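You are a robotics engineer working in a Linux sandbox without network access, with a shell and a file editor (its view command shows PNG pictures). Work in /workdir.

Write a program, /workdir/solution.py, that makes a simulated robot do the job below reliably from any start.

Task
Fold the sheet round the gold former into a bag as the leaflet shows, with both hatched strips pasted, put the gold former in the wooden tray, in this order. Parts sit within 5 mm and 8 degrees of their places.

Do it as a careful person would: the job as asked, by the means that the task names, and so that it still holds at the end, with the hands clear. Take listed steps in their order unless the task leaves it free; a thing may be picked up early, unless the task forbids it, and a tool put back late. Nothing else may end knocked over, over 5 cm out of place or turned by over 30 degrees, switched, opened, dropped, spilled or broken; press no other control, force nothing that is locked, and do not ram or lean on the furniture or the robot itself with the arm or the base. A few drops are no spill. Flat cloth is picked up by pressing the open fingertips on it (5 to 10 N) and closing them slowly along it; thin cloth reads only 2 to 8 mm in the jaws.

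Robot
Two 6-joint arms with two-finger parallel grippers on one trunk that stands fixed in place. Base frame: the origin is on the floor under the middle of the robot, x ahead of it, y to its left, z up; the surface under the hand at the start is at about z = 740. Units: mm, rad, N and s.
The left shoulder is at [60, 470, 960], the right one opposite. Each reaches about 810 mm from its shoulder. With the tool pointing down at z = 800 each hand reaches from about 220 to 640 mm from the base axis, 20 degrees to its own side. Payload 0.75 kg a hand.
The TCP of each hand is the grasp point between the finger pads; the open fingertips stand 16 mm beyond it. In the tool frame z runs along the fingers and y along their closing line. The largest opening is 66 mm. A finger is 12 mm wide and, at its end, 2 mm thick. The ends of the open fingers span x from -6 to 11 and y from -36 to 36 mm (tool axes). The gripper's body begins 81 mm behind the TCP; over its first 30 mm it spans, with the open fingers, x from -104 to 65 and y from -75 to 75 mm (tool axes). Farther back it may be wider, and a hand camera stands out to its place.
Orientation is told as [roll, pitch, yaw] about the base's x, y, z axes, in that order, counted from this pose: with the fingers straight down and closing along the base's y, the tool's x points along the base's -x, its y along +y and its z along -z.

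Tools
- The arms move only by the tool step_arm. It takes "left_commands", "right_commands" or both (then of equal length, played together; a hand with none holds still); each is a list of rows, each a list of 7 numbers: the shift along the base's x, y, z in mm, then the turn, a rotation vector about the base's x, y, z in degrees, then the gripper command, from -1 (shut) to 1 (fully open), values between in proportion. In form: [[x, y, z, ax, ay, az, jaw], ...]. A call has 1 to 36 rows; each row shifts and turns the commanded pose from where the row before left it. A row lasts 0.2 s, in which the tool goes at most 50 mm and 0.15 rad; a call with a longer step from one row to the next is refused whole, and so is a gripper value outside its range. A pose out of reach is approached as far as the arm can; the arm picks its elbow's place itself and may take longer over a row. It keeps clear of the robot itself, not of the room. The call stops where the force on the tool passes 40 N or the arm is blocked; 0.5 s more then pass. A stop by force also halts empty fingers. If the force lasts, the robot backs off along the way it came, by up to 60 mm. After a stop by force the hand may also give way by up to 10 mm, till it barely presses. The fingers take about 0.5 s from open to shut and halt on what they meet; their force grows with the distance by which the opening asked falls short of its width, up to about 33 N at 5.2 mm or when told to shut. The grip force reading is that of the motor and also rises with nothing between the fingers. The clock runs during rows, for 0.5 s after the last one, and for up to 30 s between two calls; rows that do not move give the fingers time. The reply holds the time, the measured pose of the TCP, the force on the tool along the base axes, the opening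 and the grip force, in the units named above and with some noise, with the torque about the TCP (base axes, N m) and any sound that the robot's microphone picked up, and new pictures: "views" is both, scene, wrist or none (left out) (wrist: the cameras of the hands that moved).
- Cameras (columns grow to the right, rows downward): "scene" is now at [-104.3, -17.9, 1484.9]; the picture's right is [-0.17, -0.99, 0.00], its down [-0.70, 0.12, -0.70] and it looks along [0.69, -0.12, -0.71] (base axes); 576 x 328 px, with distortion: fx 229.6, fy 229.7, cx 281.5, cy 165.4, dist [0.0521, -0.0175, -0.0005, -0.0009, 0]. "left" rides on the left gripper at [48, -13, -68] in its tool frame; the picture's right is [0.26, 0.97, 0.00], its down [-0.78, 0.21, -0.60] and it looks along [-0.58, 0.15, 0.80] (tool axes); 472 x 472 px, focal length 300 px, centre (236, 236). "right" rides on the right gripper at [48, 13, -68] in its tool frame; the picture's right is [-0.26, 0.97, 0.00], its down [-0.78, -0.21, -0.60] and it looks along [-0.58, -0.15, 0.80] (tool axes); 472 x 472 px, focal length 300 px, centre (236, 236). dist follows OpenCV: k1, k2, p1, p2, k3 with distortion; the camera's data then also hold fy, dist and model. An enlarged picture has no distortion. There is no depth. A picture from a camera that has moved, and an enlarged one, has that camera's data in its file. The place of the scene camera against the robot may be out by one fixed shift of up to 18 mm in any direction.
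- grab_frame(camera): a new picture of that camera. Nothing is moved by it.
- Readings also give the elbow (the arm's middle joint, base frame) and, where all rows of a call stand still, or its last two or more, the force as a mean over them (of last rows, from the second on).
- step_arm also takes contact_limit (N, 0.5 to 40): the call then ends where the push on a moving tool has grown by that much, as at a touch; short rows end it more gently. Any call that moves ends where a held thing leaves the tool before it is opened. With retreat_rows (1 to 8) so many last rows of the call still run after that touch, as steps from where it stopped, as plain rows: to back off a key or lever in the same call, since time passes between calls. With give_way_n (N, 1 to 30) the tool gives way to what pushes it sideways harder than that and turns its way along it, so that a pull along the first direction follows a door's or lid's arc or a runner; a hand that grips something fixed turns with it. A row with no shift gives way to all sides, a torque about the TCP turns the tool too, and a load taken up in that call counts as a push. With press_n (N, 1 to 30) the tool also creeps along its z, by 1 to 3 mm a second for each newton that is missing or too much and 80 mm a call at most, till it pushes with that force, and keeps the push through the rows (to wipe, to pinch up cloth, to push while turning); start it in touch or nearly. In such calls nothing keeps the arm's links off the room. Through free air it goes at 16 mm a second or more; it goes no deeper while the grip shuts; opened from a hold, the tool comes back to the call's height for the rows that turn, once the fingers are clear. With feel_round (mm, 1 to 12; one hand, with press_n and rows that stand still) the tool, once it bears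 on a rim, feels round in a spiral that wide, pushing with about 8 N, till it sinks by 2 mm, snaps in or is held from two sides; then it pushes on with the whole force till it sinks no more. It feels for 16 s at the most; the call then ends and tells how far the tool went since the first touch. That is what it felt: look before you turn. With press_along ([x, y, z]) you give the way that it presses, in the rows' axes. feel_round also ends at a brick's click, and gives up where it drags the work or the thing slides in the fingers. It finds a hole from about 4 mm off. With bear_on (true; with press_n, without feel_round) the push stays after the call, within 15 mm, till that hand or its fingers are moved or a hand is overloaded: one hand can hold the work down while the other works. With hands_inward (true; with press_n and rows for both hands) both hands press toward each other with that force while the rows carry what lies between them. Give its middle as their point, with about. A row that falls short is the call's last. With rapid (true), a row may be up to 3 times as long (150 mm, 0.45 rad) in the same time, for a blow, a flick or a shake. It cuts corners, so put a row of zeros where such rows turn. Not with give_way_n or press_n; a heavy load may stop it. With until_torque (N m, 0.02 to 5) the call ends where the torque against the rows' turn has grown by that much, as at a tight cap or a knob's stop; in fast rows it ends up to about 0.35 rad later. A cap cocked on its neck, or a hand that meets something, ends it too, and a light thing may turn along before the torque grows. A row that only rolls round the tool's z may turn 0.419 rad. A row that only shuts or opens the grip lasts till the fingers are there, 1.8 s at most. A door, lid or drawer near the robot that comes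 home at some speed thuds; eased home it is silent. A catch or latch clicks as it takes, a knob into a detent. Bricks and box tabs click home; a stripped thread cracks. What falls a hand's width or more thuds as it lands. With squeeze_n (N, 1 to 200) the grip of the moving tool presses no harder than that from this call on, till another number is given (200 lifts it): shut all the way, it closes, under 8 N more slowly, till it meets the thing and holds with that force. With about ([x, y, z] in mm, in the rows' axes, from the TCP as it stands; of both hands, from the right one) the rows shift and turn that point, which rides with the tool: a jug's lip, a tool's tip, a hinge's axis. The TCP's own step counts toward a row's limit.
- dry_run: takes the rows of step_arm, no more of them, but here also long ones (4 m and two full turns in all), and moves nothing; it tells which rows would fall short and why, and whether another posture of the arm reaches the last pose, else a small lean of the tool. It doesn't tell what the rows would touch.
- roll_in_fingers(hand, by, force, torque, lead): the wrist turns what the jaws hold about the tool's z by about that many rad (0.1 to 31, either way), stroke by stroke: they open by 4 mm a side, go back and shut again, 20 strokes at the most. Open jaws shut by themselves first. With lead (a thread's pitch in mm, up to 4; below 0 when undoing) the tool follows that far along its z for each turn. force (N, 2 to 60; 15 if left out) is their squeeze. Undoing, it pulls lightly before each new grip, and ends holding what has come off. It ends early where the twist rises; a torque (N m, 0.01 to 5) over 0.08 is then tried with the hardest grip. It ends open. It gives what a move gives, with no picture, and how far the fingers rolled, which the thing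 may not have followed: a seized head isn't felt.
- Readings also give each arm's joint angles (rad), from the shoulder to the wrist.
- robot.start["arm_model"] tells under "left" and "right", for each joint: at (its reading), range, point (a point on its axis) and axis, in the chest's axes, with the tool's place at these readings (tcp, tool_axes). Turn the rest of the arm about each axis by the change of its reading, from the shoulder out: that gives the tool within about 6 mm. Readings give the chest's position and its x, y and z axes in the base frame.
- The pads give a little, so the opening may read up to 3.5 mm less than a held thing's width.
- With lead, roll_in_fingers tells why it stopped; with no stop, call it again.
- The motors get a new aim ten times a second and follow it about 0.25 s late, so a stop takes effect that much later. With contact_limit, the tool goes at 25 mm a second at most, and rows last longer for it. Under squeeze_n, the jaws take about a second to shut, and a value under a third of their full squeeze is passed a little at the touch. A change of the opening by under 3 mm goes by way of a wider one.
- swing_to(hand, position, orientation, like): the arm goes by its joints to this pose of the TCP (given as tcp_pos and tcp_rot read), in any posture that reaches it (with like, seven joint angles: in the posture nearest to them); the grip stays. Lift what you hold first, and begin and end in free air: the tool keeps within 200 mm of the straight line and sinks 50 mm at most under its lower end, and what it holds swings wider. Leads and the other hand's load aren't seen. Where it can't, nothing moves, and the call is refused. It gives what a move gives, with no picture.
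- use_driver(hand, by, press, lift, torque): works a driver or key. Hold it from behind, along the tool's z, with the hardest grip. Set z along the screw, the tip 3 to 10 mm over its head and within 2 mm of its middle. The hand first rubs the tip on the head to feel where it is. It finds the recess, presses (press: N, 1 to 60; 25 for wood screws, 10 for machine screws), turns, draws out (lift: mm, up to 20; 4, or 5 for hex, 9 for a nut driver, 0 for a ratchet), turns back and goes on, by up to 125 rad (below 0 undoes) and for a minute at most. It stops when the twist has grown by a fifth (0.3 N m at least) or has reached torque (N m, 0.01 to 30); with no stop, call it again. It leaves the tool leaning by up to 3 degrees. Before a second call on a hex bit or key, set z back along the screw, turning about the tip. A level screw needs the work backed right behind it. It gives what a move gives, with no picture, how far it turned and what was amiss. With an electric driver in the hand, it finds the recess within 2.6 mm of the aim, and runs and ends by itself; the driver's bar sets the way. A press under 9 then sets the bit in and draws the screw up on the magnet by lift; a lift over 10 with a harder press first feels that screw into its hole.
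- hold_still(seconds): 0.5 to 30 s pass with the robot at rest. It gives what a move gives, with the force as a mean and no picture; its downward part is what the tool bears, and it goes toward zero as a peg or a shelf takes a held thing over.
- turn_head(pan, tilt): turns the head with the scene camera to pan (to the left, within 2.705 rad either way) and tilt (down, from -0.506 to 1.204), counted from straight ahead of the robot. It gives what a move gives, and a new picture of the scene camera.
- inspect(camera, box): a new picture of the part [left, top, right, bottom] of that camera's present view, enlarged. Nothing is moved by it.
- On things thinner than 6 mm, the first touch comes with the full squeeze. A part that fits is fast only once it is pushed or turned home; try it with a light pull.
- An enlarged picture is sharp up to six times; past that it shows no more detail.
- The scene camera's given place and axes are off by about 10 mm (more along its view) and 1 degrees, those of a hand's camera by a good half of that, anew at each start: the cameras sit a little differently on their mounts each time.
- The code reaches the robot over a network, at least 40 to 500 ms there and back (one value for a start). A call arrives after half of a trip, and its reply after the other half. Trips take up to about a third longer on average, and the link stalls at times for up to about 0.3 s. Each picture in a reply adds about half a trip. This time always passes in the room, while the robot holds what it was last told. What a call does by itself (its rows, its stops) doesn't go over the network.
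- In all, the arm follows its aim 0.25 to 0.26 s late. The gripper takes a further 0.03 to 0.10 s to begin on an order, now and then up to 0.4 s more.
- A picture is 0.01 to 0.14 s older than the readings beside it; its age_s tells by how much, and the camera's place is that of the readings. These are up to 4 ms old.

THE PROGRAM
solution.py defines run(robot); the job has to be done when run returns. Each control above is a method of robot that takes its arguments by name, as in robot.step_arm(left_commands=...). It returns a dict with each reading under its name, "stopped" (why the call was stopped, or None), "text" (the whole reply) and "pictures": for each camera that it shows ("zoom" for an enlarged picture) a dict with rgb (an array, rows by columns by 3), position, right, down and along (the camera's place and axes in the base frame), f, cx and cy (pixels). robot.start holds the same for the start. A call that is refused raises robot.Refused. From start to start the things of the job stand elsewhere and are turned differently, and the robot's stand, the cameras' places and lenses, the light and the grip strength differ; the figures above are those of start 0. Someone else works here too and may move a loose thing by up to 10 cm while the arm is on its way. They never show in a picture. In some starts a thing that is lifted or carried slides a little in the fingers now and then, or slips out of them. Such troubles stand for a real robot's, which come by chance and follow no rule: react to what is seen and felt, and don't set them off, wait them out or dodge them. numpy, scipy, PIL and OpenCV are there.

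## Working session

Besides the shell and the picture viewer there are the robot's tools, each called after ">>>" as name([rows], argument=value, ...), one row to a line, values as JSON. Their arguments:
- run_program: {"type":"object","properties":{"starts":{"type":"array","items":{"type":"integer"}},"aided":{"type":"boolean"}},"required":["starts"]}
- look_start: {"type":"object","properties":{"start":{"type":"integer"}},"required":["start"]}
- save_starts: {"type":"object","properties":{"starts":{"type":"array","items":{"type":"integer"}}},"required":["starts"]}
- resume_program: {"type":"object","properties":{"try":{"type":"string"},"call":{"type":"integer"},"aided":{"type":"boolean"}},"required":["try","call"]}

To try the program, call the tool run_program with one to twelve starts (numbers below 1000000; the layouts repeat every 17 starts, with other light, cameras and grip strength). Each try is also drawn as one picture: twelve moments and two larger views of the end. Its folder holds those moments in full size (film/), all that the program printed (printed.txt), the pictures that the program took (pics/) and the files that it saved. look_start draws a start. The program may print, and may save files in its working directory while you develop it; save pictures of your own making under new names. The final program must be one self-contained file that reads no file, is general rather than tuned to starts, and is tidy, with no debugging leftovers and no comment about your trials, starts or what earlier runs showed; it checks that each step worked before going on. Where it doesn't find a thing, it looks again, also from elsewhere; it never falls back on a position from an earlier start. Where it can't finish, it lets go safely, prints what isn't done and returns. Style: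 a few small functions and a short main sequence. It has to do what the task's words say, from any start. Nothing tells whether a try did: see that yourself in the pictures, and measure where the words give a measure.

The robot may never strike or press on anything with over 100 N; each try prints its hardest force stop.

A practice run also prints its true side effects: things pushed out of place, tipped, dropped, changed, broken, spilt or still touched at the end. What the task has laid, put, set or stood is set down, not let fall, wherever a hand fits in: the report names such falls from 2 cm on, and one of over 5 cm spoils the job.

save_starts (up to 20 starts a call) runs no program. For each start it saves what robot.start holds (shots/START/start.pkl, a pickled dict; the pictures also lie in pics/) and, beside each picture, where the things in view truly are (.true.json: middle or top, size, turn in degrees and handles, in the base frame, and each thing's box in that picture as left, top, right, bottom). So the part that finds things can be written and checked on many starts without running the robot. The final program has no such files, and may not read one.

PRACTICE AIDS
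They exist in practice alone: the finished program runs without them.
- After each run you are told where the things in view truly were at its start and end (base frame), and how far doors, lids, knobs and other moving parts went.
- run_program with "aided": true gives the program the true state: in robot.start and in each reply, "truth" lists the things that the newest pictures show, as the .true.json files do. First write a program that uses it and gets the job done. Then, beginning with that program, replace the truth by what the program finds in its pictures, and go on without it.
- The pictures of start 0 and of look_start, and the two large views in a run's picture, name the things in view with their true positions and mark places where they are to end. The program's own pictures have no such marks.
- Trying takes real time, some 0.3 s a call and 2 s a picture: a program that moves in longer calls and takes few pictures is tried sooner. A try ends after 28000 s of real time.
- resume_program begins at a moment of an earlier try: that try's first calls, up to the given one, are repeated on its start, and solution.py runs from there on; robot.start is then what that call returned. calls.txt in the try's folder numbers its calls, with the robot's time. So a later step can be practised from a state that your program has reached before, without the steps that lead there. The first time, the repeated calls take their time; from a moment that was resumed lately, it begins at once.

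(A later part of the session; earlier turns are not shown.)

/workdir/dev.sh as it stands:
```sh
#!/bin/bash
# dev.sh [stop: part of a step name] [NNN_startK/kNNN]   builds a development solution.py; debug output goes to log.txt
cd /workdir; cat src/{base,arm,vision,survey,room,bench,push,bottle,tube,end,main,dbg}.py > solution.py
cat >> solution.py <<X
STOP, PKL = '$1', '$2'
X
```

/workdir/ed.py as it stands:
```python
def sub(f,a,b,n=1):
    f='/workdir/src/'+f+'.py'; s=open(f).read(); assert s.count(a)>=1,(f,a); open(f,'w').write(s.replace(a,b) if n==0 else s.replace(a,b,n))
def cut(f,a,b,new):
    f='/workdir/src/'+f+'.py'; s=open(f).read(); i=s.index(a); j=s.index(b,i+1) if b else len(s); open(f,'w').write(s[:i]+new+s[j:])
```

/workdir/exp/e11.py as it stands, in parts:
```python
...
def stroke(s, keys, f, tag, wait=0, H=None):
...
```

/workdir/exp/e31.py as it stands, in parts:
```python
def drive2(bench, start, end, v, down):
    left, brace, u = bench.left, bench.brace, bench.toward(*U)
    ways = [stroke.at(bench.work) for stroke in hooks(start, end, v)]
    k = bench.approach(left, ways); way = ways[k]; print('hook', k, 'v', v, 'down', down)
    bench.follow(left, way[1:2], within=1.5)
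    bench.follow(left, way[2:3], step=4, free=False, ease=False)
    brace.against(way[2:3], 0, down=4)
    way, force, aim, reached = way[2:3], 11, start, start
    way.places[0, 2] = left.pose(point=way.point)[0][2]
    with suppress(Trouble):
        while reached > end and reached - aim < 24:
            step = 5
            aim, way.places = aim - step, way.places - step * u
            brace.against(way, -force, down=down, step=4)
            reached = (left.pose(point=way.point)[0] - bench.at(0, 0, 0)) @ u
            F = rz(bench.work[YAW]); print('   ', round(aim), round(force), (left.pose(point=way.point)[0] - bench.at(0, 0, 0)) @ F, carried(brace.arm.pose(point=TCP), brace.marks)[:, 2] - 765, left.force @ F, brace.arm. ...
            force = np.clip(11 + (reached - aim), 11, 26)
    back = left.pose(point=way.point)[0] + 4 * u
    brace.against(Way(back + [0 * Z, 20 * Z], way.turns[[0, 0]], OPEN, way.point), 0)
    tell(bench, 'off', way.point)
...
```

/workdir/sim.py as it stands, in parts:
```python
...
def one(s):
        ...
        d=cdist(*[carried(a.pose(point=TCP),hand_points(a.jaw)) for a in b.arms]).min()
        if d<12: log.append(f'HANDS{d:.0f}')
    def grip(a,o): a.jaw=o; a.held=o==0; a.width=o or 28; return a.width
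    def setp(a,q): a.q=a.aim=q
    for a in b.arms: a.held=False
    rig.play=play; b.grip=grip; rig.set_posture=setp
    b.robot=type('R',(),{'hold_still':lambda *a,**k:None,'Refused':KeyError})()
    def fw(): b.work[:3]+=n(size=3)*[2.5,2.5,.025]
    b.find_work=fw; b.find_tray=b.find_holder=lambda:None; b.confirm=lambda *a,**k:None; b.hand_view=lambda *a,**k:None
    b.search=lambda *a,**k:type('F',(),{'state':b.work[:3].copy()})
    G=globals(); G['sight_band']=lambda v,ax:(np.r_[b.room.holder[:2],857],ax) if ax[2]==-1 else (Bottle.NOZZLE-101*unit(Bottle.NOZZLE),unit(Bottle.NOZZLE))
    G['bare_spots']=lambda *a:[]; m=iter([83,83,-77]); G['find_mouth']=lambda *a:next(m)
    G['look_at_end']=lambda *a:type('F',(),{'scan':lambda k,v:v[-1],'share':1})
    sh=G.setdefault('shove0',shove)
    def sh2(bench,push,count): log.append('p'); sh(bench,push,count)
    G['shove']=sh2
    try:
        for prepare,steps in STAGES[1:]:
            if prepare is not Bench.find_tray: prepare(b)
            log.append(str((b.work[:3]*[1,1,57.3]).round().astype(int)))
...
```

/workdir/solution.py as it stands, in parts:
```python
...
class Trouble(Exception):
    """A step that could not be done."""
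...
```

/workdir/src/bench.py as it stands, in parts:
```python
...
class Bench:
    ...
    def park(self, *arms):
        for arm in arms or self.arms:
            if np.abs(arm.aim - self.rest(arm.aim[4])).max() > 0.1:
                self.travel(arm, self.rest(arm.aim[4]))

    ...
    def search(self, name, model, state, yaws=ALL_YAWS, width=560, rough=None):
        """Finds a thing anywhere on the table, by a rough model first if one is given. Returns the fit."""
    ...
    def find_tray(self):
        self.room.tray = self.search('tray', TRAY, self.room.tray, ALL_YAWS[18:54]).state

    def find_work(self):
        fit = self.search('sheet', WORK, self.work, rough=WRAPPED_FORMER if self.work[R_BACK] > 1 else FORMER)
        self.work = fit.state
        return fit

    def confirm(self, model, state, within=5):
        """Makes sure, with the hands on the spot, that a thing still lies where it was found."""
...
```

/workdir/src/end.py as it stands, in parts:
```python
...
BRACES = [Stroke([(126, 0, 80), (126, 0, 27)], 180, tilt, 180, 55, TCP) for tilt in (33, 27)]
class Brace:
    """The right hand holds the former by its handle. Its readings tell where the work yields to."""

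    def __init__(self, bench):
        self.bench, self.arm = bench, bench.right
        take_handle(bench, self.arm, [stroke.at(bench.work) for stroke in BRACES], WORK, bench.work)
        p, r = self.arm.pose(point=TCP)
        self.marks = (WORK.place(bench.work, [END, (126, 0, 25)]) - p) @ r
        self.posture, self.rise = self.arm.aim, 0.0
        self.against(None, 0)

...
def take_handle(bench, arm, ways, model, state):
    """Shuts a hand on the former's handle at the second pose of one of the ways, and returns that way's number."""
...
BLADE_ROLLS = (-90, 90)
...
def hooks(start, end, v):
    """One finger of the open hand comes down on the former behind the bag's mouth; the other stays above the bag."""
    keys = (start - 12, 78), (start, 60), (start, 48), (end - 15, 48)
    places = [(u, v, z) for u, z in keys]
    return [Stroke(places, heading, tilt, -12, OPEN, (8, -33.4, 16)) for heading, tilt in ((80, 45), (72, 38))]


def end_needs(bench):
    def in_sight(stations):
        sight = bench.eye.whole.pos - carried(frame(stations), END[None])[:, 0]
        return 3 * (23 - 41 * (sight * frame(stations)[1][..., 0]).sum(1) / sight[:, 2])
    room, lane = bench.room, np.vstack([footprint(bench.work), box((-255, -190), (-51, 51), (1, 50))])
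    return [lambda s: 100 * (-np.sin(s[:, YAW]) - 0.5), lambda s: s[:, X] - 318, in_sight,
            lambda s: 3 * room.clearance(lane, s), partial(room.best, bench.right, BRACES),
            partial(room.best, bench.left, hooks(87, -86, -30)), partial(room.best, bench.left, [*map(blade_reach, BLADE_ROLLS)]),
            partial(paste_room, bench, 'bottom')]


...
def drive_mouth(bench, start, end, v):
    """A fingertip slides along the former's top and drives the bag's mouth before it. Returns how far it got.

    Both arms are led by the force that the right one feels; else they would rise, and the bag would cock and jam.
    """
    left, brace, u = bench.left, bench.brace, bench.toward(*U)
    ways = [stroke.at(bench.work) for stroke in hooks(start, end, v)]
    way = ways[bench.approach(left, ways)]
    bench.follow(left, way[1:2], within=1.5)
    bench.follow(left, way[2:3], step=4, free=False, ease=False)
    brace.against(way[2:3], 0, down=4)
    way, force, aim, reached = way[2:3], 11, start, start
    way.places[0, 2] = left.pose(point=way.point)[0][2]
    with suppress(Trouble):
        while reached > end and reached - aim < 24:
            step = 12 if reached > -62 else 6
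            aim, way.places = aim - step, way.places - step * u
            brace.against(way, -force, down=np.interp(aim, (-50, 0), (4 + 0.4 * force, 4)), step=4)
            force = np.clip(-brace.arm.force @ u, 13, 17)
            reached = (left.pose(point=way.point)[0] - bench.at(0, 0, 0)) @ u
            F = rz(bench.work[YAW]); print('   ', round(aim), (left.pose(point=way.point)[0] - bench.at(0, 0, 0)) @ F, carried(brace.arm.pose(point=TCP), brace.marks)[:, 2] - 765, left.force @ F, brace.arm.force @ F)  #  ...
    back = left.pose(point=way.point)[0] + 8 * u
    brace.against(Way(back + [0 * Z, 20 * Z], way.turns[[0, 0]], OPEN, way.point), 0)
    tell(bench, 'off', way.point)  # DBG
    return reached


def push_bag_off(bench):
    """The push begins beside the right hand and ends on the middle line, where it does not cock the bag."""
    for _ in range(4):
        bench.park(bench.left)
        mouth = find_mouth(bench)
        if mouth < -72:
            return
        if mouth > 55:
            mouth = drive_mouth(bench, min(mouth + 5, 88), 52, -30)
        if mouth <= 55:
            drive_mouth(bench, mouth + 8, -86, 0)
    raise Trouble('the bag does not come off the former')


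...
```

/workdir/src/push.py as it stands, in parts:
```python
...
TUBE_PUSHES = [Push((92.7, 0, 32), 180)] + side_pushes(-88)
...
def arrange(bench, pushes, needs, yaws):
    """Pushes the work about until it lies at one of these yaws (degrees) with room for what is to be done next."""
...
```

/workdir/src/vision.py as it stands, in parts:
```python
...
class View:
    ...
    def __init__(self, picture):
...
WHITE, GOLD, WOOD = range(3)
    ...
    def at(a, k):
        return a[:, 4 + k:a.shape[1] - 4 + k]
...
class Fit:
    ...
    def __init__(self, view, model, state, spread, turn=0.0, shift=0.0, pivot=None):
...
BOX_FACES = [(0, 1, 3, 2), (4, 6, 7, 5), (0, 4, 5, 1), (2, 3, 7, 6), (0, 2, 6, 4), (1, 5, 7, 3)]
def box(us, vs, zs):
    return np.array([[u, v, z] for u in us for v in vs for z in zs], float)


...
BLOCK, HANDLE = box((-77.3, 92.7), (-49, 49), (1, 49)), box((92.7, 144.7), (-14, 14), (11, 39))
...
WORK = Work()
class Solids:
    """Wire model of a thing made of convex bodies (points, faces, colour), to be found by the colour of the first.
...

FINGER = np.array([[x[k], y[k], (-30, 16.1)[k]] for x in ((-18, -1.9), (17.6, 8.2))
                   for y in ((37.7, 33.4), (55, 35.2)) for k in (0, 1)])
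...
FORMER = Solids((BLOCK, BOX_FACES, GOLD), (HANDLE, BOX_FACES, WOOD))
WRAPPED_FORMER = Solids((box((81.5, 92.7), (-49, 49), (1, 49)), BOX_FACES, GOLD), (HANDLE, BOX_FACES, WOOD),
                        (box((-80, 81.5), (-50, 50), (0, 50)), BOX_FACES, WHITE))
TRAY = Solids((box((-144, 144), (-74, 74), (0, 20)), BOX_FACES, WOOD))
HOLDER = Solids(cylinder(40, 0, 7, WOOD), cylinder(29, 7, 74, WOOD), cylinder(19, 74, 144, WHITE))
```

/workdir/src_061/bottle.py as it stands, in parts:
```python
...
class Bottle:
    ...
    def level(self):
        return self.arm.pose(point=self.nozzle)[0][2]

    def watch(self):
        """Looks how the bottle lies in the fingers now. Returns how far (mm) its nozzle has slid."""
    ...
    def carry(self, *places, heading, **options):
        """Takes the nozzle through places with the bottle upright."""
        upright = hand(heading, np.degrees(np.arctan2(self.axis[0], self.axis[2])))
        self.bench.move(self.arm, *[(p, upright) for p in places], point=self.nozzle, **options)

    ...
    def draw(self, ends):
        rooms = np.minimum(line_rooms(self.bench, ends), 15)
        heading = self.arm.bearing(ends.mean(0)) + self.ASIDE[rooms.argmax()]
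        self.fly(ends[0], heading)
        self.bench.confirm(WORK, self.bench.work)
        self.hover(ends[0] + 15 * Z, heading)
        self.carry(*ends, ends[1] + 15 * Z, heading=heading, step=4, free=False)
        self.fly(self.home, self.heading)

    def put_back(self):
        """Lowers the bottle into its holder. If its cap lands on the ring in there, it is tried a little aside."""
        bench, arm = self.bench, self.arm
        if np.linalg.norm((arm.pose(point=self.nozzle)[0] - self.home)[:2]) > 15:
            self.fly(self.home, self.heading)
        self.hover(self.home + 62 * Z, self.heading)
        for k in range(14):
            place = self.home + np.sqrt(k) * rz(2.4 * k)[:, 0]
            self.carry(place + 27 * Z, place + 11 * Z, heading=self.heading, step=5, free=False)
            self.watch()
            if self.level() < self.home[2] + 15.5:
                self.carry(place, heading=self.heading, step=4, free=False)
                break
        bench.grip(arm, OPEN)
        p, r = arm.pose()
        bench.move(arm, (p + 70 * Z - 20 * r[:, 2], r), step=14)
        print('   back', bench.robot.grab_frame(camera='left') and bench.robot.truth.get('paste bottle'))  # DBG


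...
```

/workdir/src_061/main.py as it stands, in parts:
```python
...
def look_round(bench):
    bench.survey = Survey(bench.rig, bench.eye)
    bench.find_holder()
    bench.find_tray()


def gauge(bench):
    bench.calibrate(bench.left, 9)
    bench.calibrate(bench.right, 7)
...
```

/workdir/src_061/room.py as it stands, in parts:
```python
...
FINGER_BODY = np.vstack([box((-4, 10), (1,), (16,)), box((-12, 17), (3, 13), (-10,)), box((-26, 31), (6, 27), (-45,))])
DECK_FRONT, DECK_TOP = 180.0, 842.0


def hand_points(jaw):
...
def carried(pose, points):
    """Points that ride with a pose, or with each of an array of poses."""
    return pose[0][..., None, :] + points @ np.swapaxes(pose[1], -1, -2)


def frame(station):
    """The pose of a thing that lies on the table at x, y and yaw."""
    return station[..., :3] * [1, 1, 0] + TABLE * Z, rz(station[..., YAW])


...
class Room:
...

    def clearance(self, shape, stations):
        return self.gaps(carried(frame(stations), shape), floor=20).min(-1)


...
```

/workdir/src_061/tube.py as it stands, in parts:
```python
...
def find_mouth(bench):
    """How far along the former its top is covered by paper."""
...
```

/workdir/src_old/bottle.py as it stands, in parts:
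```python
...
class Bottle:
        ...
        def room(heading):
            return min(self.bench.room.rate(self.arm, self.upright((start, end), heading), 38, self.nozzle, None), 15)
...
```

View /workdir/m.png

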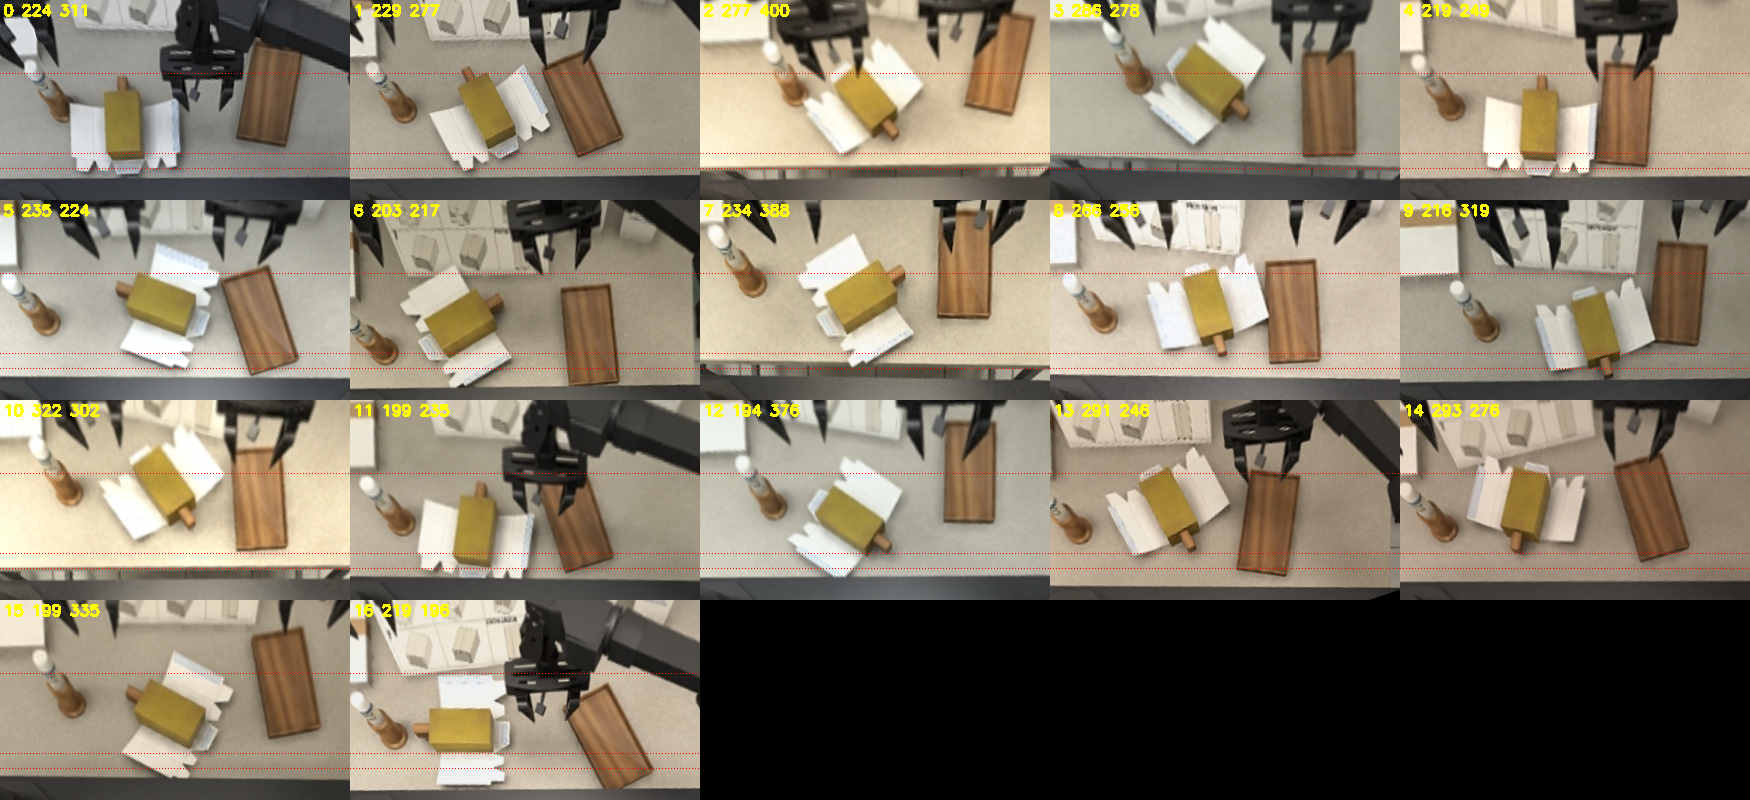

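```bash
cd /workdir; cp -r src src_062
cat > e.py <<'X'
from ed import *
sub('room',"DECK_FRONT, DECK_TOP = 180.0, 842.0\n","DECK_FRONT, DECK_TOP = 180.0, 842.0\nHOLDER_INSET = 220.0  # how far the holder stands behind the table's front edge\n")
sub('room',"""    def clearance(self, shape, stations):
        return self.gaps(carried(frame(stations), shape), floor=20).min(-1)
""","""    def inset(self, point, stations):
        \"\"\"How far a point of the work lies behind the table's front edge.\"\"\"
        return carried(frame(stations), np.array([point]))[..., 0, X] - self.holder[X] + HOLDER_INSET

    def clearance(self, shape, stations):
        gaps = self.gaps(carried(frame(stations), shape), floor=20)
        return np.minimum(gaps.min(-1), self.inset((15, 0, 0), stations) - 35)
""")
sub('end',"""            lambda s: 3 * room.clearance(lane, s), partial(room.best, bench.right, BRACES),
            partial(room.best, bench.left, hooks(87, -86, -30)), partial(room.best, bench.left, [*map(blade_reach, BLADE_ROLLS)]),
            partial(paste_room, bench, 'bottom')]""","""            lambda s: 3 * room.clearance(lane, s), lambda s: 0.5 * room.inset((-185, -75, 0), s),
            partial(room.best, bench.right, BRACES), partial(room.best, bench.left, hooks(87, -86, -23)),
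            partial(room.best, bench.left, [*map(blade_reach, BLADE_ROLLS)]), partial(paste_room, bench, 'bottom')]""")
sub('end',"""    Both arms are led by the force that the right one feels; else they would rise, and the bag would cock and jam.
""","""    Both arms are led by a force that grows as the fingertip lags; else they would rise, and the bag would jam.
""")
sub('end',"""    way, force, aim, reached = way[2:3], 11, start, start
""","""    way, aim, reached = way[2:3], start, start
""")
sub('end',"""            step = 12 if reached > -62 else 6
            aim, way.places = aim - step, way.places - step * u
""","""            force = 11 + np.clip(reached - aim, 0, 11)
            aim, way.places = aim - 6, way.places - 6 * u
""")
sub('end',"""            force = np.clip(-brace.arm.force @ u, 13, 17)
""","")
sub('end',"[0] + 8 * u\n","[0] + 5 * u\n")
sub('end',"""    for _ in range(4):
        bench.park(bench.left)""","""    for _ in range(5):
        bench.park(bench.left)""")
sub('end',"""        if mouth > 55:
            mouth = drive_mouth(bench, min(mouth + 5, 88), 52, -30)
        if mouth <= 55:
""","""        if mouth > 58:
            mouth = drive_mouth(bench, min(mouth + 5, 88), 58, -23)
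        if mouth <= 58:
""")
sub('end',"""    def __init__(self, bench):
        self.bench, self.arm = bench, bench.right
        take_handle(bench, self.arm, [stroke.at(bench.work) for stroke in BRACES], WORK, bench.work)""","""    def __init__(self, bench, model):
        self.bench, self.arm = bench, bench.right
        take_handle(bench, self.arm, [stroke.at(bench.work) for stroke in BRACES], model, bench.work)""")
sub('vision',"""WRAPPED_FORMER = Solids((box((81.5, 92.7), (-49, 49), (1, 49)), BOX_FACES, GOLD), (HANDLE, BOX_FACES, WOOD),
                        (box((-80, 81.5), (-50, 50), (0, 50)), BOX_FACES, WHITE))
""","")
sub('vision',"""FINGER = np.array(""","""def wrapped_former(mouth=81.5):
    \"\"\"The former, covered by paper up to the mouth.\"\"\"
    return Solids((box((mouth, 92.7), (-49, 49), (1, 49)), BOX_FACES, GOLD), (HANDLE, BOX_FACES, WOOD),
                  (box((-80, mouth), (-50, 50), (0, 50)), BOX_FACES, WHITE))


FINGER = np.array(""")
sub('bench',"rough=WRAPPED_FORMER if","rough=wrapped_former() if")
sub('main',"""    bench.find_tray()
    bench.find_work()
    arrange(bench, TUBE_PUSHES, end_needs(bench), np.r_[-118:-55:8])
    bench.brace = Brace(bench)
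""","""    \"\"\"Turns the tube's end to the left hand and takes the handle. A bag that is partly off is taken as it lies.\"\"\"
    bench.find_tray()
    mouth, model = find_mouth(bench), WORK
    if bench.work[BOTTOM] > 1.3 and mouth < 72:
        model = wrapped_former(mouth)
        bench.work[:3] = bench.search('former', model, bench.work[:3]).state
    else:
        bench.find_work()
        arrange(bench, TUBE_PUSHES, end_needs(bench), np.r_[-118:-55:8])
    bench.brace = Brace(bench, model)
""")
sub('bottle',"self.bench.confirm(WORK, self.bench.work)","self.bench.confirm(WORK, self.bench.work, within=10 if self.bench.brace else 5)")
sub('bottle',"""            self.carry(place + 27 * Z, place + 11 * Z, heading=self.heading, step=5, free=False)
            self.watch()
            if self.level() < self.home[2] + 15.5:
                self.carry(place, heading=self.heading, step=4, free=False)
                break
""","""            self.sink(place + 27 * Z, place + 11 * Z)
            self.watch()
            if self.level() < self.home[2] + 15.5:
                self.sink(place + Z)
                break
""")
sub('bottle',"""    def put_back(self):""","""    def sink(self, *places):
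        with suppress(Trouble):
            self.carry(*places, heading=self.heading, step=4.5, free=False)

    def put_back(self):""")
X
python e.py; sed -i 's/b.find_work=fw; b.find_tray=/b.find_work=fw; b.confirm_tray=b.find_tray=/; s/m=iter(\[83,83,-77\])/m=iter([83,83,83,-77])/' sim.py; nproc; time (seq 17 67 | xargs -P 4 -n 4 python sim.py 2>&1 | sort -k2,2n -k1,1n | cut -c1-170)
```

```text
2
                                                           ^^^^^^^^^^^^^^^^
                                                           ^^^^^^^^^^^^^^^^
                                                           ^^^^^^^^^^^^^^^^
                                                           ^^^^^^^^^^^^^^^^
                                                           ^^^^^^^^^^^^^^^^
                                                           ^^^^^^^^^^^^^^^^
                                                           ^^^^^^^^^^^^^^^^
                                                           ^^^^^^^^^^^^^^^^
                                                           ^^^^^^^^^^^^^^^^
                                                           ^^^^^^^^^^^^^^^^
                                                           ^^^^^^^^^^^^^^^^
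                                                           ^^^^^^^^^^^^^^^^
                                                           ^^^^^^^^^^^^^^^^
                                    ~~~^^^
                                    ~~~^^^
                                    ~~~^^^
                                    ~~~^^^
                                    ~~~^^^
                                    ~~~^^^
                                    ~~~^^^
                                    ~~~^^^
                                    ~~~^^^
                                    ~~~^^^
                                    ~~~^^^
                                    ~~~^^^
                                    ~~~^^^
                             ~^^^
                             ~^^^
                             ~^^^
                             ~^^^
                             ~^^^
                             ~^^^
                             ~^^^
                             ~^^^
                             ~^^^
                             ~^^^
                             ~^^^
                             ~^^^
                             ~^^^
    bottle.draw(WORK.place(bench.work, strip(bench.work, name, span, 0.2 * (name == 'bottom')) - depth * Z))
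    bottle.draw(WORK.place(bench.work, strip(bench.work, name, span, 0.2 * (name == 'bottom')) - depth * Z))
    bottle.draw(WORK.place(bench.work, strip(bench.work, name, span, 0.2 * (name == 'bottom')) - depth * Z))
    bottle.draw(WORK.place(bench.work, strip(bench.work, name, span, 0.2 * (name == 'bottom')) - depth * Z))
    bottle.draw(WORK.place(bench.work, strip(bench.work, name, span, 0.2 * (name == 'bottom')) - depth * Z))
    bottle.draw(WORK.place(bench.work, strip(bench.work, name, span, 0.2 * (name == 'bottom')) - depth * Z))
    bottle.draw(WORK.place(bench.work, strip(bench.work, name, span, 0.2 * (name == 'bottom')) - depth * Z))
    bottle.draw(WORK.place(bench.work, strip(bench.work, name, span, 0.2 * (name == 'bottom')) - depth * Z))
    bottle.draw(WORK.place(bench.work, strip(bench.work, name, span, 0.2 * (name == 'bottom')) - depth * Z))
    bottle.draw(WORK.place(bench.work, strip(bench.work, name, span, 0.2 * (name == 'bottom')) - depth * Z))
    bottle.draw(WORK.place(bench.work, strip(bench.work, name, span, 0.2 * (name == 'bottom')) - depth * Z))
    bottle.draw(WORK.place(bench.work, strip(bench.work, name, span, 0.2 * (name == 'bottom')) - depth * Z))
    bottle.draw(WORK.place(bench.work, strip(bench.work, name, span, 0.2 * (name == 'bottom')) - depth * Z))
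    for f in steps.values(): f(b)
    for f in steps.values(): f(b)
    for f in steps.values(): f(b)
    for f in steps.values(): f(b)
    for f in steps.values(): f(b)
    for f in steps.values(): f(b)
    for f in steps.values(): f(b)
    for f in steps.values(): f(b)
    for f in steps.values(): f(b)
    for f in steps.values(): f(b)
    for f in steps.values(): f(b)
    for f in steps.values(): f(b)
    for f in steps.values(): f(b)
    for s in map(int,sys.argv[1:]): one(s)
    for s in map(int,sys.argv[1:]): one(s)
    for s in map(int,sys.argv[1:]): one(s)
    for s in map(int,sys.argv[1:]): one(s)
    for s in map(int,sys.argv[1:]): one(s)
    for s in map(int,sys.argv[1:]): one(s)
    for s in map(int,sys.argv[1:]): one(s)
    for s in map(int,sys.argv[1:]): one(s)
    for s in map(int,sys.argv[1:]): one(s)
    for s in map(int,sys.argv[1:]): one(s)
    for s in map(int,sys.argv[1:]): one(s)
    for s in map(int,sys.argv[1:]): one(s)
    for s in map(int,sys.argv[1:]): one(s)
    self.bench.confirm(WORK, self.bench.work, within=10 if self.bench.brace else 5)
    self.bench.confirm(WORK, self.bench.work, within=10 if self.bench.brace else 5)
    self.bench.confirm(WORK, self.bench.work, within=10 if self.bench.brace else 5)
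    self.bench.confirm(WORK, self.bench.work, within=10 if self.bench.brace else 5)
    self.bench.confirm(WORK, self.bench.work, within=10 if self.bench.brace else 5)
    self.bench.confirm(WORK, self.bench.work, within=10 if self.bench.brace else 5)
    self.bench.confirm(WORK, self.bench.work, within=10 if self.bench.brace else 5)
    self.bench.confirm(WORK, self.bench.work, within=10 if self.bench.brace else 5)
    self.bench.confirm(WORK, self.bench.work, within=10 if self.bench.brace else 5)
    self.bench.confirm(WORK, self.bench.work, within=10 if self.bench.brace else 5)
    self.bench.confirm(WORK, self.bench.work, within=10 if self.bench.brace else 5)
    self.bench.confirm(WORK, self.bench.work, within=10 if self.bench.brace else 5)
    self.bench.confirm(WORK, self.bench.work, within=10 if self.bench.brace else 5)
    ~~~~~~~~~~~^^^^^^^^^^^^^^^^^^^^^^^^^^^^^^^^^^^^^^^^^^^^^^^^^^^^^^^^^^^^^^^^^^^^^^^^^^^^^^^^^^^^^^^^^^^^^
    ~~~~~~~~~~~^^^^^^^^^^^^^^^^^^^^^^^^^^^^^^^^^^^^^^^^^^^^^^^^^^^^^^^^^^^^^^^^^^^^^^^^^^^^^^^^^^^^^^^^^^^^^
    ~~~~~~~~~~~^^^^^^^^^^^^^^^^^^^^^^^^^^^^^^^^^^^^^^^^^^^^^^^^^^^^^^^^^^^^^^^^^^^^^^^^^^^^^^^^^^^^^^^^^^^^^
    ~~~~~~~~~~~^^^^^^^^^^^^^^^^^^^^^^^^^^^^^^^^^^^^^^^^^^^^^^^^^^^^^^^^^^^^^^^^^^^^^^^^^^^^^^^^^^^^^^^^^^^^^
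    ~~~~~~~~~~~^^^^^^^^^^^^^^^^^^^^^^^^^^^^^^^^^^^^^^^^^^^^^^^^^^^^^^^^^^^^^^^^^^^^^^^^^^^^^^^^^^^^^^^^^^^^^
    ~~~~~~~~~~~^^^^^^^^^^^^^^^^^^^^^^^^^^^^^^^^^^^^^^^^^^^^^^^^^^^^^^^^^^^^^^^^^^^^^^^^^^^^^^^^^^^^^^^^^^^^^
    ~~~~~~~~~~~^^^^^^^^^^^^^^^^^^^^^^^^^^^^^^^^^^^^^^^^^^^^^^^^^^^^^^^^^^^^^^^^^^^^^^^^^^^^^^^^^^^^^^^^^^^^^
    ~~~~~~~~~~~^^^^^^^^^^^^^^^^^^^^^^^^^^^^^^^^^^^^^^^^^^^^^^^^^^^^^^^^^^^^^^^^^^^^^^^^^^^^^^^^^^^^^^^^^^^^^
    ~~~~~~~~~~~^^^^^^^^^^^^^^^^^^^^^^^^^^^^^^^^^^^^^^^^^^^^^^^^^^^^^^^^^^^^^^^^^^^^^^^^^^^^^^^^^^^^^^^^^^^^^
    ~~~~~~~~~~~^^^^^^^^^^^^^^^^^^^^^^^^^^^^^^^^^^^^^^^^^^^^^^^^^^^^^^^^^^^^^^^^^^^^^^^^^^^^^^^^^^^^^^^^^^^^^
    ~~~~~~~~~~~^^^^^^^^^^^^^^^^^^^^^^^^^^^^^^^^^^^^^^^^^^^^^^^^^^^^^^^^^^^^^^^^^^^^^^^^^^^^^^^^^^^^^^^^^^^^^
    ~~~~~~~~~~~^^^^^^^^^^^^^^^^^^^^^^^^^^^^^^^^^^^^^^^^^^^^^^^^^^^^^^^^^^^^^^^^^^^^^^^^^^^^^^^^^^^^^^^^^^^^^
    ~~~~~~~~~~~^^^^^^^^^^^^^^^^^^^^^^^^^^^^^^^^^^^^^^^^^^^^^^^^^^^^^^^^^^^^^^^^^^^^^^^^^^^^^^^^^^^^^^^^^^^^^
  File "/workdir/sim.py", line 39, in one
  File "/workdir/sim.py", line 39, in one
  File "/workdir/sim.py", line 39, in one
  File "/workdir/sim.py", line 39, in one
  File "/workdir/sim.py", line 39, in one
  File "/workdir/sim.py", line 39, in one
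  File "/workdir/sim.py", line 39, in one
  File "/workdir/sim.py", line 39, in one
  File "/workdir/sim.py", line 39, in one
  File "/workdir/sim.py", line 39, in one
  File "/workdir/sim.py", line 39, in one
  File "/workdir/sim.py", line 39, in one
  File "/workdir/sim.py", line 39, in one
  File "/workdir/sim.py", line 44, in <module>
  File "/workdir/sim.py", line 44, in <module>
  File "/workdir/sim.py", line 44, in <module>
  File "/workdir/sim.py", line 44, in <module>
  File "/workdir/sim.py", line 44, in <module>
  File "/workdir/sim.py", line 44, in <module>
  File "/workdir/sim.py", line 44, in <module>
  File "/workdir/sim.py", line 44, in <module>
  File "/workdir/sim.py", line 44, in <module>
  File "/workdir/sim.py", line 44, in <module>
  File "/workdir/sim.py", line 44, in <module>
  File "/workdir/sim.py", line 44, in <module>
  File "/workdir/sim.py", line 44, in <module>
  File "src/bottle.py", line 122, in draw
  File "src/bottle.py", line 122, in draw
  File "src/bottle.py", line 122, in draw
  File "src/bottle.py", line 122, in draw
  File "src/bottle.py", line 122, in draw
  File "src/bottle.py", line 122, in draw
  File "src/bottle.py", line 122, in draw
  File "src/bottle.py", line 122, in draw
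  File "src/bottle.py", line 122, in draw
  File "src/bottle.py", line 122, in draw
  File "src/bottle.py", line 122, in draw
  File "src/bottle.py", line 122, in draw
  File "src/bottle.py", line 122, in draw
  File "src/bottle.py", line 169, in paste
  File "src/bottle.py", line 169, in paste
  File "src/bottle.py", line 169, in paste
  File "src/bottle.py", line 169, in paste
  File "src/bottle.py", line 169, in paste
  File "src/bottle.py", line 169, in paste
  File "src/bottle.py", line 169, in paste
  File "src/bottle.py", line 169, in paste
  File "src/bottle.py", line 169, in paste
  File "src/bottle.py", line 169, in paste
  File "src/bottle.py", line 169, in paste
  File "src/bottle.py", line 169, in paste
  File "src/bottle.py", line 169, in paste
AttributeError: 'Bench' object has no attribute 'brace'
AttributeError: 'Bench' object has no attribute 'brace'
AttributeError: 'Bench' object has no attribute 'brace'
AttributeError: 'Bench' object has no attribute 'brace'
AttributeError: 'Bench' object has no attribute 'brace'
AttributeError: 'Bench' object has no attribute 'brace'
AttributeError: 'Bench' object has no attribute 'brace'
AttributeError: 'Bench' object has no attribute 'brace'
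AttributeError: 'Bench' object has no attribute 'brace'
AttributeError: 'Bench' object has no attribute 'brace'
AttributeError: 'Bench' object has no attribute 'brace'
AttributeError: 'Bench' object has no attribute 'brace'
AttributeError: 'Bench' object has no attribute 'brace'
Traceback (most recent call last):
Traceback (most recent call last):
Traceback (most recent call last):
Traceback (most recent call last):
Traceback (most recent call last):
Traceback (most recent call last):
Traceback (most recent call last):
Traceback (most recent call last):
Traceback (most recent call last):
Traceback (most recent call last):
Traceback (most recent call last):
Traceback (most recent call last):
Traceback (most recent call last):
real	0m41.185s
user	1m11.757s
sys	0m9.083s
```

```bash
cd /workdir; sed -i 's/b.find_work=fw; /b.find_work=fw; b.brace=None; /' sim.py; export OMP_NUM_THREADS=1 OPENBLAS_NUM_THREADS=1; python sim.py 24 2>&1 | tail -3 | cut -c1-200 && (time (seq 17 50 | xargs -P 2 -n 17 python sim.py > p1.txt 2>p2.txt)); sort -k2,2n -k1,1n p1.txt | cut -c1-150; tail -3 p2.txt
```

```text
24 7 ok pp[401 115 -12]HANDS9pp[427  99 -79][427  99 -79] gap 8  478s
17 0 ok p[355 153   1]HANDS9pp[368 114 -80][368 114 -80] gap 9  458s
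34 0 ok p[357 150   2]HANDS9pp[369 100 -78][369 100 -78] gap 9  455s
18 1 ok pp[367 126 -11]HANDS9ppp[354 117 -91][354 117 -91] gap 9  494s
35 1 ok ppp[377 138  -2]HANDS9ppp[363 118 -83][363 118 -83] gap 9  511s
19 2 ok p[ 456   20 -195]HANDS9pp[368  20 -97][368  20 -97] gap 9  456s
36 2 ok p[ 456   15 -195]HANDS9pp[394 -20 -93][394 -20 -93] gap 9  456s
20 3 ok pp[ 369   76 -169]HANDS9pp[366  27 -97][366  27 -97] gap 9  477s
37 3 ok pp[ 388   87 -166]HANDS9pp[401  34 -88][401  34 -88] gap 7  491s
21 4 ok p[352 173   9]HANDS9pp[391 160 -71][391 160 -71] gap -2 left:close_end/fold_flaps/<genexpr>/<genexpr>/fold_flap/follow/move 461s
38 4 ok p[341 180   7]HANDS9ppppp[384 121 -60][384 121 -60] gap 6  537s
22 5 ok p[333 154  10]HANDS9ppp[ 415  106 -105][ 415  106 -105] gap 9  502s
39 5 ok p[341 148  15]HANDS9pp[365  82 -80][365  82 -80] gap 9  464s
23 6 ok pp[401 159  -6]HANDS9pp[435 136 -83][435 136 -83] gap 7  487s
40 6 ok p[338 141   7]HANDS9pp[416 144 -89][416 144 -89] gap 8  471s
24 7 ok pp[401 115 -12]HANDS9pp[427  99 -79][427  99 -79] gap 8  478s
41 7 ok pp[401 123  -6]HANDS9pp[434  94 -81][434  94 -81] gap 8  478s
25 8 ok p[ 408  145 -194]HANDS9ppp[ 386  118 -103][ 386  118 -103] gap 8  477s
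42 8 ok p[ 403  145 -191]HANDS9pp[ 378  103 -107]HANDS9HANDS7HANDS7HANDS11[ 378  103 -107] gap 9  458s
26 9 ok pp[ 379   44 -162]HANDS9pp[ 384   18 -103][ 384   18 -103] gap 9  476s
43 9 ok p[ 356   34 -166]HANDS9ppp[375   9 -78][375   9 -78] gap 9  469s
27 10 ok pp[ 485   95 -193]HANDS9pppp[411  93 -81][411  93 -81] gap 9  513s
44 10 ok pp[ 384  106 -172]HANDS9pp[392  53 -92][392  53 -92] gap 9  471s
28 11 ok p[333 172  15]HANDS9pppp[ 353  126 -105]HANDS9HANDS7HANDS7HANDS11[ 353  126 -105] gap 7  510s
45 11 ok p[332 158  15]HANDS9pppp[ 356  129 -111]HANDS11HANDS11[ 356  129 -111] gap 3 left:close_end/fold_flaps/<genexpr>/<genexpr>/fold_flap/follow/m
29 12 ok ppp[ 380   84 -167]HANDS9pp[369  39 -89][369  39 -89] gap 9  485s
46 12 ok pp[ 396   50 -191]HANDS9ppp[357  38 -88][357  38 -88] gap 9  489s
30 13 ok pp[ 397  192 -190]HANDS9ppp[429 211 -97][429 211 -97] gap -1 right:raise_wings/together 507s
47 13 ok ppp[ 339  237 -188]HANDS9ppppp[404 196 -98][404 196 -98] gap 7  563s
31 14 ok p[417 166 165]HANDS9pp[341 126 -85][341 126 -85] gap 9  462s
48 14 ok p[422 160 166]HANDS9pp[ 385  117 -101][ 385  117 -101] gap 9  456s
32 15 ok pp[395  93   8]HANDS9pp[437  62 -76][437  62 -76] gap 9  482s
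49 15 ok pp[398 108   6]HANDS9pp[399  42 -69][399  42 -69] gap 9  479s
33 16 ok pppp[376 158   0]HANDS9pp[390 116 -73][390 116 -73] gap 9  521s
50 16 ok pppppp[358 150 170]HANDS9pp[339  82 -97]HANDS11HANDS9HANDS7HANDS7HANDS11[339  82 -97] gap 9  549s
real	3m59.556s
user	7m5.269s
sys	0m27.575s
```

```bash
cd /workdir; sed -i 's/-86, -23)/-86, -25)/; s/58, -23)/58, -25)/' src/end.py; ./dev.sh "" 062_start24/k256; cat >> solution.py <<'X'
_dm, _n = drive_mouth, [0]
def drive_mouth(bench, start, end, v):
    _n[0] += 1
    if _n[0] == 2:
        _dm(bench, start, 10, v); raise Trouble('injected')
    return _dm(bench, start, end, v)
X
```

```text
(no output)
```

>>> resume_program(try="062_start24", call=256, aided=true)

```text
start 24: the program ran to its end; ended at 953 s after 113 calls; force stops 0; side effects: none; picture: runs/064_start24/film.png
truly, at the start (base frame, mm): white scored sheet middle [419.0, 119.0, 740.0], turned -147.0 degrees; gold former middle [437.0, 91.0, 765.0], turned -147.0 degrees; tray top [532.0, -175.0, 745.0], turned -90.0 degrees; white scored sheet right point flap middle [260.0, 131.0, 759.0], turned to -0.0 degrees (shut 90.0, open 0.0); white scored sheet right tuck flap middle [306.0, 157.0, 746.0], turned to -0.0 degrees (shut 90.0, open 0.0); white scored sheet right back flap middle [310.0, 49.0, 760.0], turned to 6.4 degrees (shut 90.0, open 0.0); white scored sheet bottom flap middle [364.0, 206.0, 748.0], turned to 19.9 degrees (shut 90.0, open 0.0); white scored sheet right side flap middle [356.0, 78.0, 746.0], turned to 11.4 degrees (shut 90.0, open 0.0); white scored sheet left tuck flap middle [432.0, 237.0, 745.0], turned to -0.0 degrees (shut 90.0, open 0.0); wooden tray middle [532.0, -175.0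, 750.0], turned -90.0 degrees; white scored sheet left side flap middle [482.0, 158.0, 745.0], turned to 11.4 degrees (shut 90.0, open 0.0); white scored sheet left point flap middle [474.0, 268.0, 759.0], turned to -0.0 degrees (shut 90.0, open 0.0); white scored sheet left back flap middle [527.0, 187.0, 760.0], turned to 6.4 degrees (shut 90.0, open 0.0); paste bottle middle [480.0, 430.0, 821.0], turned -90.0 degrees
truly, at the end (base frame, mm): white scored sheet middle [304.0, 286.0, 740.0], turned -159.0 degrees; gold former middle [532.0, -176.0, 769.0], turned 90.0 degrees; paste bottle middle [481.0, 431.0, 821.0], turned -88.0 degrees; white scored sheet left back flap middle [322.0, 292.0, 790.0], turned to 90.6 degrees (shut 90.0, open 0.0); white scored sheet left side flap middle [351.0, 302.0, 766.0], turned to 90.2 degrees (shut 90.0, open 0.0); white scored sheet right back flap middle [287.0, 278.0, 791.0], turned to 89.7 degrees (shut 90.0, open 0.0); white scored sheet right side flap middle [258.0, 266.0, 766.0], turned to 91.2 degrees (shut 90.0, open 0.0)
truly, parts that move: white scored sheet right point flap turns from 90 (shut) to 0 (open) degrees: -0 at the start, -0 to -0 on the way, -0 at the end; white scored sheet right tuck flap turns from 90 (shut) to 0 (open) degrees: -0 at the start, -0 to -0 on the way, -0 at the end; white scored sheet right back flap turns from 90 (shut) to 0 (open) degrees: 6.4 at the start, 6.4 to 89.7 on the way, 89.7 at the end; white scored sheet bottom flap turns from 90 (shut) to 0 (open) degrees: 19.9 at the start, 19.9 to 89.5 on the way, 89.5 at the end; white scored sheet right side flap turns from 90 (shut) to 0 (open) degrees: 11.4 at the start, 11.4 to 91.2 on the way, 91.2 at the end; white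 scored sheet left tuck flap turns from 90 (shut) to 0 (open) degrees: -0 at the start, -0 to -0 on the way, -0 at the end; white scored sheet left side flap turns from 90 (shut) to 0 (open) degrees: 11.4 at the start, 11.4 to 90.2 on the way, 90.2 at the end; white scored sheet left point flap turns from 90 (shut) to 0 (open) degrees: -0 at the start, -0 to -0 on the way, -0 at the end
Trouble while taking the bag off the former: injected
The bag is done
```

```bash
cd /workdir; cut -c1-130 runs/064_start24/log.txt | grep -v "File\|~~\|^$"
```

```text
== hold_tube t=716 90 91 91 90 ? ? ? ? 90 | former [0.3 4.6 0. ] -0 t0   (257)
   mouth 83
    82 [ 81.7 -22.8  50.4] [ 0.8 -0.4] [21.8  3.  -4.3] [-14.3   4.3   0. ]
    76 [ 80.6 -22.2  50.6] [ 0.9 -0. ] [26.1  4.2 -4.8] [-10.6  -2.8  -0.4]
    70 [ 78.3 -22.1  51.5] [3.  0.9] [28.5  5.2 -5.9] [-16.6  -3.3   0.2]
    64 [ 73.5 -21.5  52.6] [5.1 2.3] [31.1  1.5 -3.7] [-22.    1.4  -1.1]
    58 [ 62.5 -21.   51.9] [3.6 1.5] [29.1  2.2 -3.5] [-21.3   1.8   0.9]
    52 [ 58.4 -20.9  52. ] [3.  1.5] [28.9  4.8 -5.8] [-15.3  -4.8   1.2]
    46 [ 53.7 -20.8  51.9] [3.7 1.9] [31.2  4.2 -5.3] [-21.1  -0.5   1.8]
off t=749 90 91 91 90 ? ? ? ? 90 | sheet [-27.2   9.8   1. ] -2 t0 | former [-0.9  7.6  1. ] -2 t0 tip [ 57.  -25.3  74.7] F [1.8 
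    56 [53.4  0.9 50.7] [-0.3  0.2] [19.3  3.  -5.3] [-5.1 -3.7  0.6]
    50 [52.4  0.8 51.1] [0.7 0.8] [23.3  3.1 -5.5] [-8.7 -2.4 -1.2]
    44 [50.3  0.7 51.9] [2.9 1.5] [26.7  2.8 -4.4] [-16.   -0.2  -0.2]
    38 [42.3  0.9 52. ] [2.9 1.5] [25.3  2.6 -4. ] [-19.2   2.1   0.1]
    32 [36.2  0.6 51.3] [1.2 1. ] [24.3  0.7 -4.3] [-14.8   1.3   0. ]
    26 [29.2  0.7 51.3] [1.1 0.9] [24.8  1.1 -4.3] [-12.9  -2.1   0.3]
    20 [23.8  1.  51.6] [2.2 1.3] [24.   0.8 -4.6] [-14.   -0.3   0.2]
    14 [18.4  1.1 51.4] [2.6 1.3] [23.7  0.  -4.3] [-15.9   3.3   0.2]
    8 [12.6  1.1 51.4] [2.5 1.2] [24.   0.4 -5. ] [-15.8   2.4   0.1]
    2 [ 6.6  0.9 51.2] [2.3 1. ] [23.2 -0.3 -3.9] [-14.9   2.2  -0.9]
off t=779 90 91 91 90 ? ? ? ? 90 | sheet [-26.7   9.3   1. ] -2 t0 | former [-1.5  5.1  1. ] -1 t0 tip [ 8.3 -1.3 71.3] F [ 0.7 -0
Trouble while taking the bag off the former: injected
Traceback (most recent call last):
<run_path>.Trouble: injected
TROUBLE t=779 90 91 91 90 ? ? ? ? 90 | sheet [-26.7   9.3   1. ] -2 t0 | former [-1.5  6.1  1. ] -1 t0   (290)
   search tray 0.97 [ 528.3 -176.5    0. ] fit 1.0 112 [ 528.8 -175.3    0.4]
   mouth 6
   search former 0.9 [338.5 103.6 -85. ] fit 1.0 77 [342.  105.3 -87.2]
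   confirm 0.99 75 [ 0.1 -0.  -0. ]
== hold_tube t=823 90 91 91 90 ? ? ? ? 90 | sheet [-76.6   2.7   1. ] 1 t1 | former [-2.1  5.   0. ] -0 t1   (308)
   mouth 6
    8 [ 5.8  1.9 50.4] [0.3 0.1] [16.5  3.3 -6.2] [-10.9   3.9   1.3]
    2 [ 4.7  1.4 50.1] [0.2 0.1] [19.6  3.2 -8.6] [-12.5   3.6   0.1]
    -4 [ 1.7  1.7 50.5] [1.6 0.6] [23.6  1.6 -7.8] [-16.5   2.1   0.1]
    -10 [-4.   1.6 50.5] [2.9 1.1] [27.6  1.2 -8.6] [-17.   -0.2   0.9]
    -16 [-10.3   1.2  50.3] [2.4 1.2] [25.2 -0.8 -6.3] [-13.2  -0.4   0.4]
    -22 [-17.7   1.6  50.8] [2.5 1.3] [24.4 -0.1 -7. ] [-16.6   2.2   0.7]
    -28 [-22.7   1.6  50.6] [2.  1.2] [23.8  1.7 -5.6] [-13.8  -0.5   1.3]
    -34 [-28.8   1.5  50.4] [2.1 1.3] [23.7  1.3 -4.3] [-12.   -2.5   1.1]
    -40 [-34.9   2.   50.4] [1.7 1.3] [22.8 -0.9 -3.5] [-13.3  -0.2   1.1]
    -46 [-41.8   1.6  50.4] [1.8 1.4] [22.4  1.1 -3.6] [-11.5  -1.4   0.3]
    -52 [-46.3   2.   50.4] [1.7 1.3] [23.1 -0.4 -4.1] [-13.5   0.2   1.6]
    -58 [-52.6   1.9  50.4] [2.3 1.4] [24.1  0.8 -3.3] [-16.1   1.6   0.1]
    -64 [-58.3   1.9  50.3] [2.5 1.4] [23.3  0.4 -3.4] [-14.1   0.5   1.9]
    -70 [-62.9   1.7  50.2] [2.4 1.3] [24.6  0.6 -2.7] [-14.3   0.2   0.6]
    -76 [-69.5   2.1  50.5] [2.8 1.3] [26.3  0.1 -2.7] [-15.8   0.5  -0.7]
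    -82 [-78.8   1.3  50.4] [2.5 1.2] [22.9  2.2 -3.3] [-10.6  -3.4   1.4]
    -88 [-105.    -0.9   43.7] [-0.4  0.2] [ 6.2  2.9 -5. ] [-1.3 -3.7  6.7]
off t=872 90 91 91 90 ? ? ? ? 90 | sheet [-184.6  -26.5    0. ] 18 t0 | former [-2.1  5.3  0. ] -0 t0 tip [-95.9   6.3  68.4] F [-
   mouth -77
== taking the bag off the former t=881 90 91 91 90 ? ? ? ? 90 | sheet [-184.6  -26.5    0. ] 18 t0 | former [-3.1  5.4 -1. ] -0 t0
   search tray 0.97 [ 528.4 -176.3    0. ] fit 1.0 114 [ 529.  -175.3    0.4]
== find_tray t=896 90 91 91 90 ? ? ? ? 90 | sheet [-184.6  -26.5    0. ] 18 t0 | former [-2.1  6.3 -1. ] -0 t0   (345)
   search former 0.93 [340.5 102.7 -85. ] fit 1.0 104 [341.9 104.3 -86.5]
   confirm 1.0 95 [ 0.4  0.3 -0.3]
over t=934 90 91 91 90 ? ? ? ? 90 | sheet [-184.6  -26.5    0. ] 18 t0 | former [257.8 173.9  34. ] 87 t0   (360)
   confirm 0.86 68 [ 0.8 -0.3 -0.2]
   tray bare 0.0
   confirm 0.59 51 [ 3.3 -1.4  0. ]
== putting the former in the tray t=946 90 91 91 90 ? ? ? ? 90 | sheet [-184.6  -26.5    0. ] 18 t0 | former [255.9 175.1   4. ] 8
The bag is done
```

```bash
cd /workdir; ./dev.sh
```

```text
(no output)
```

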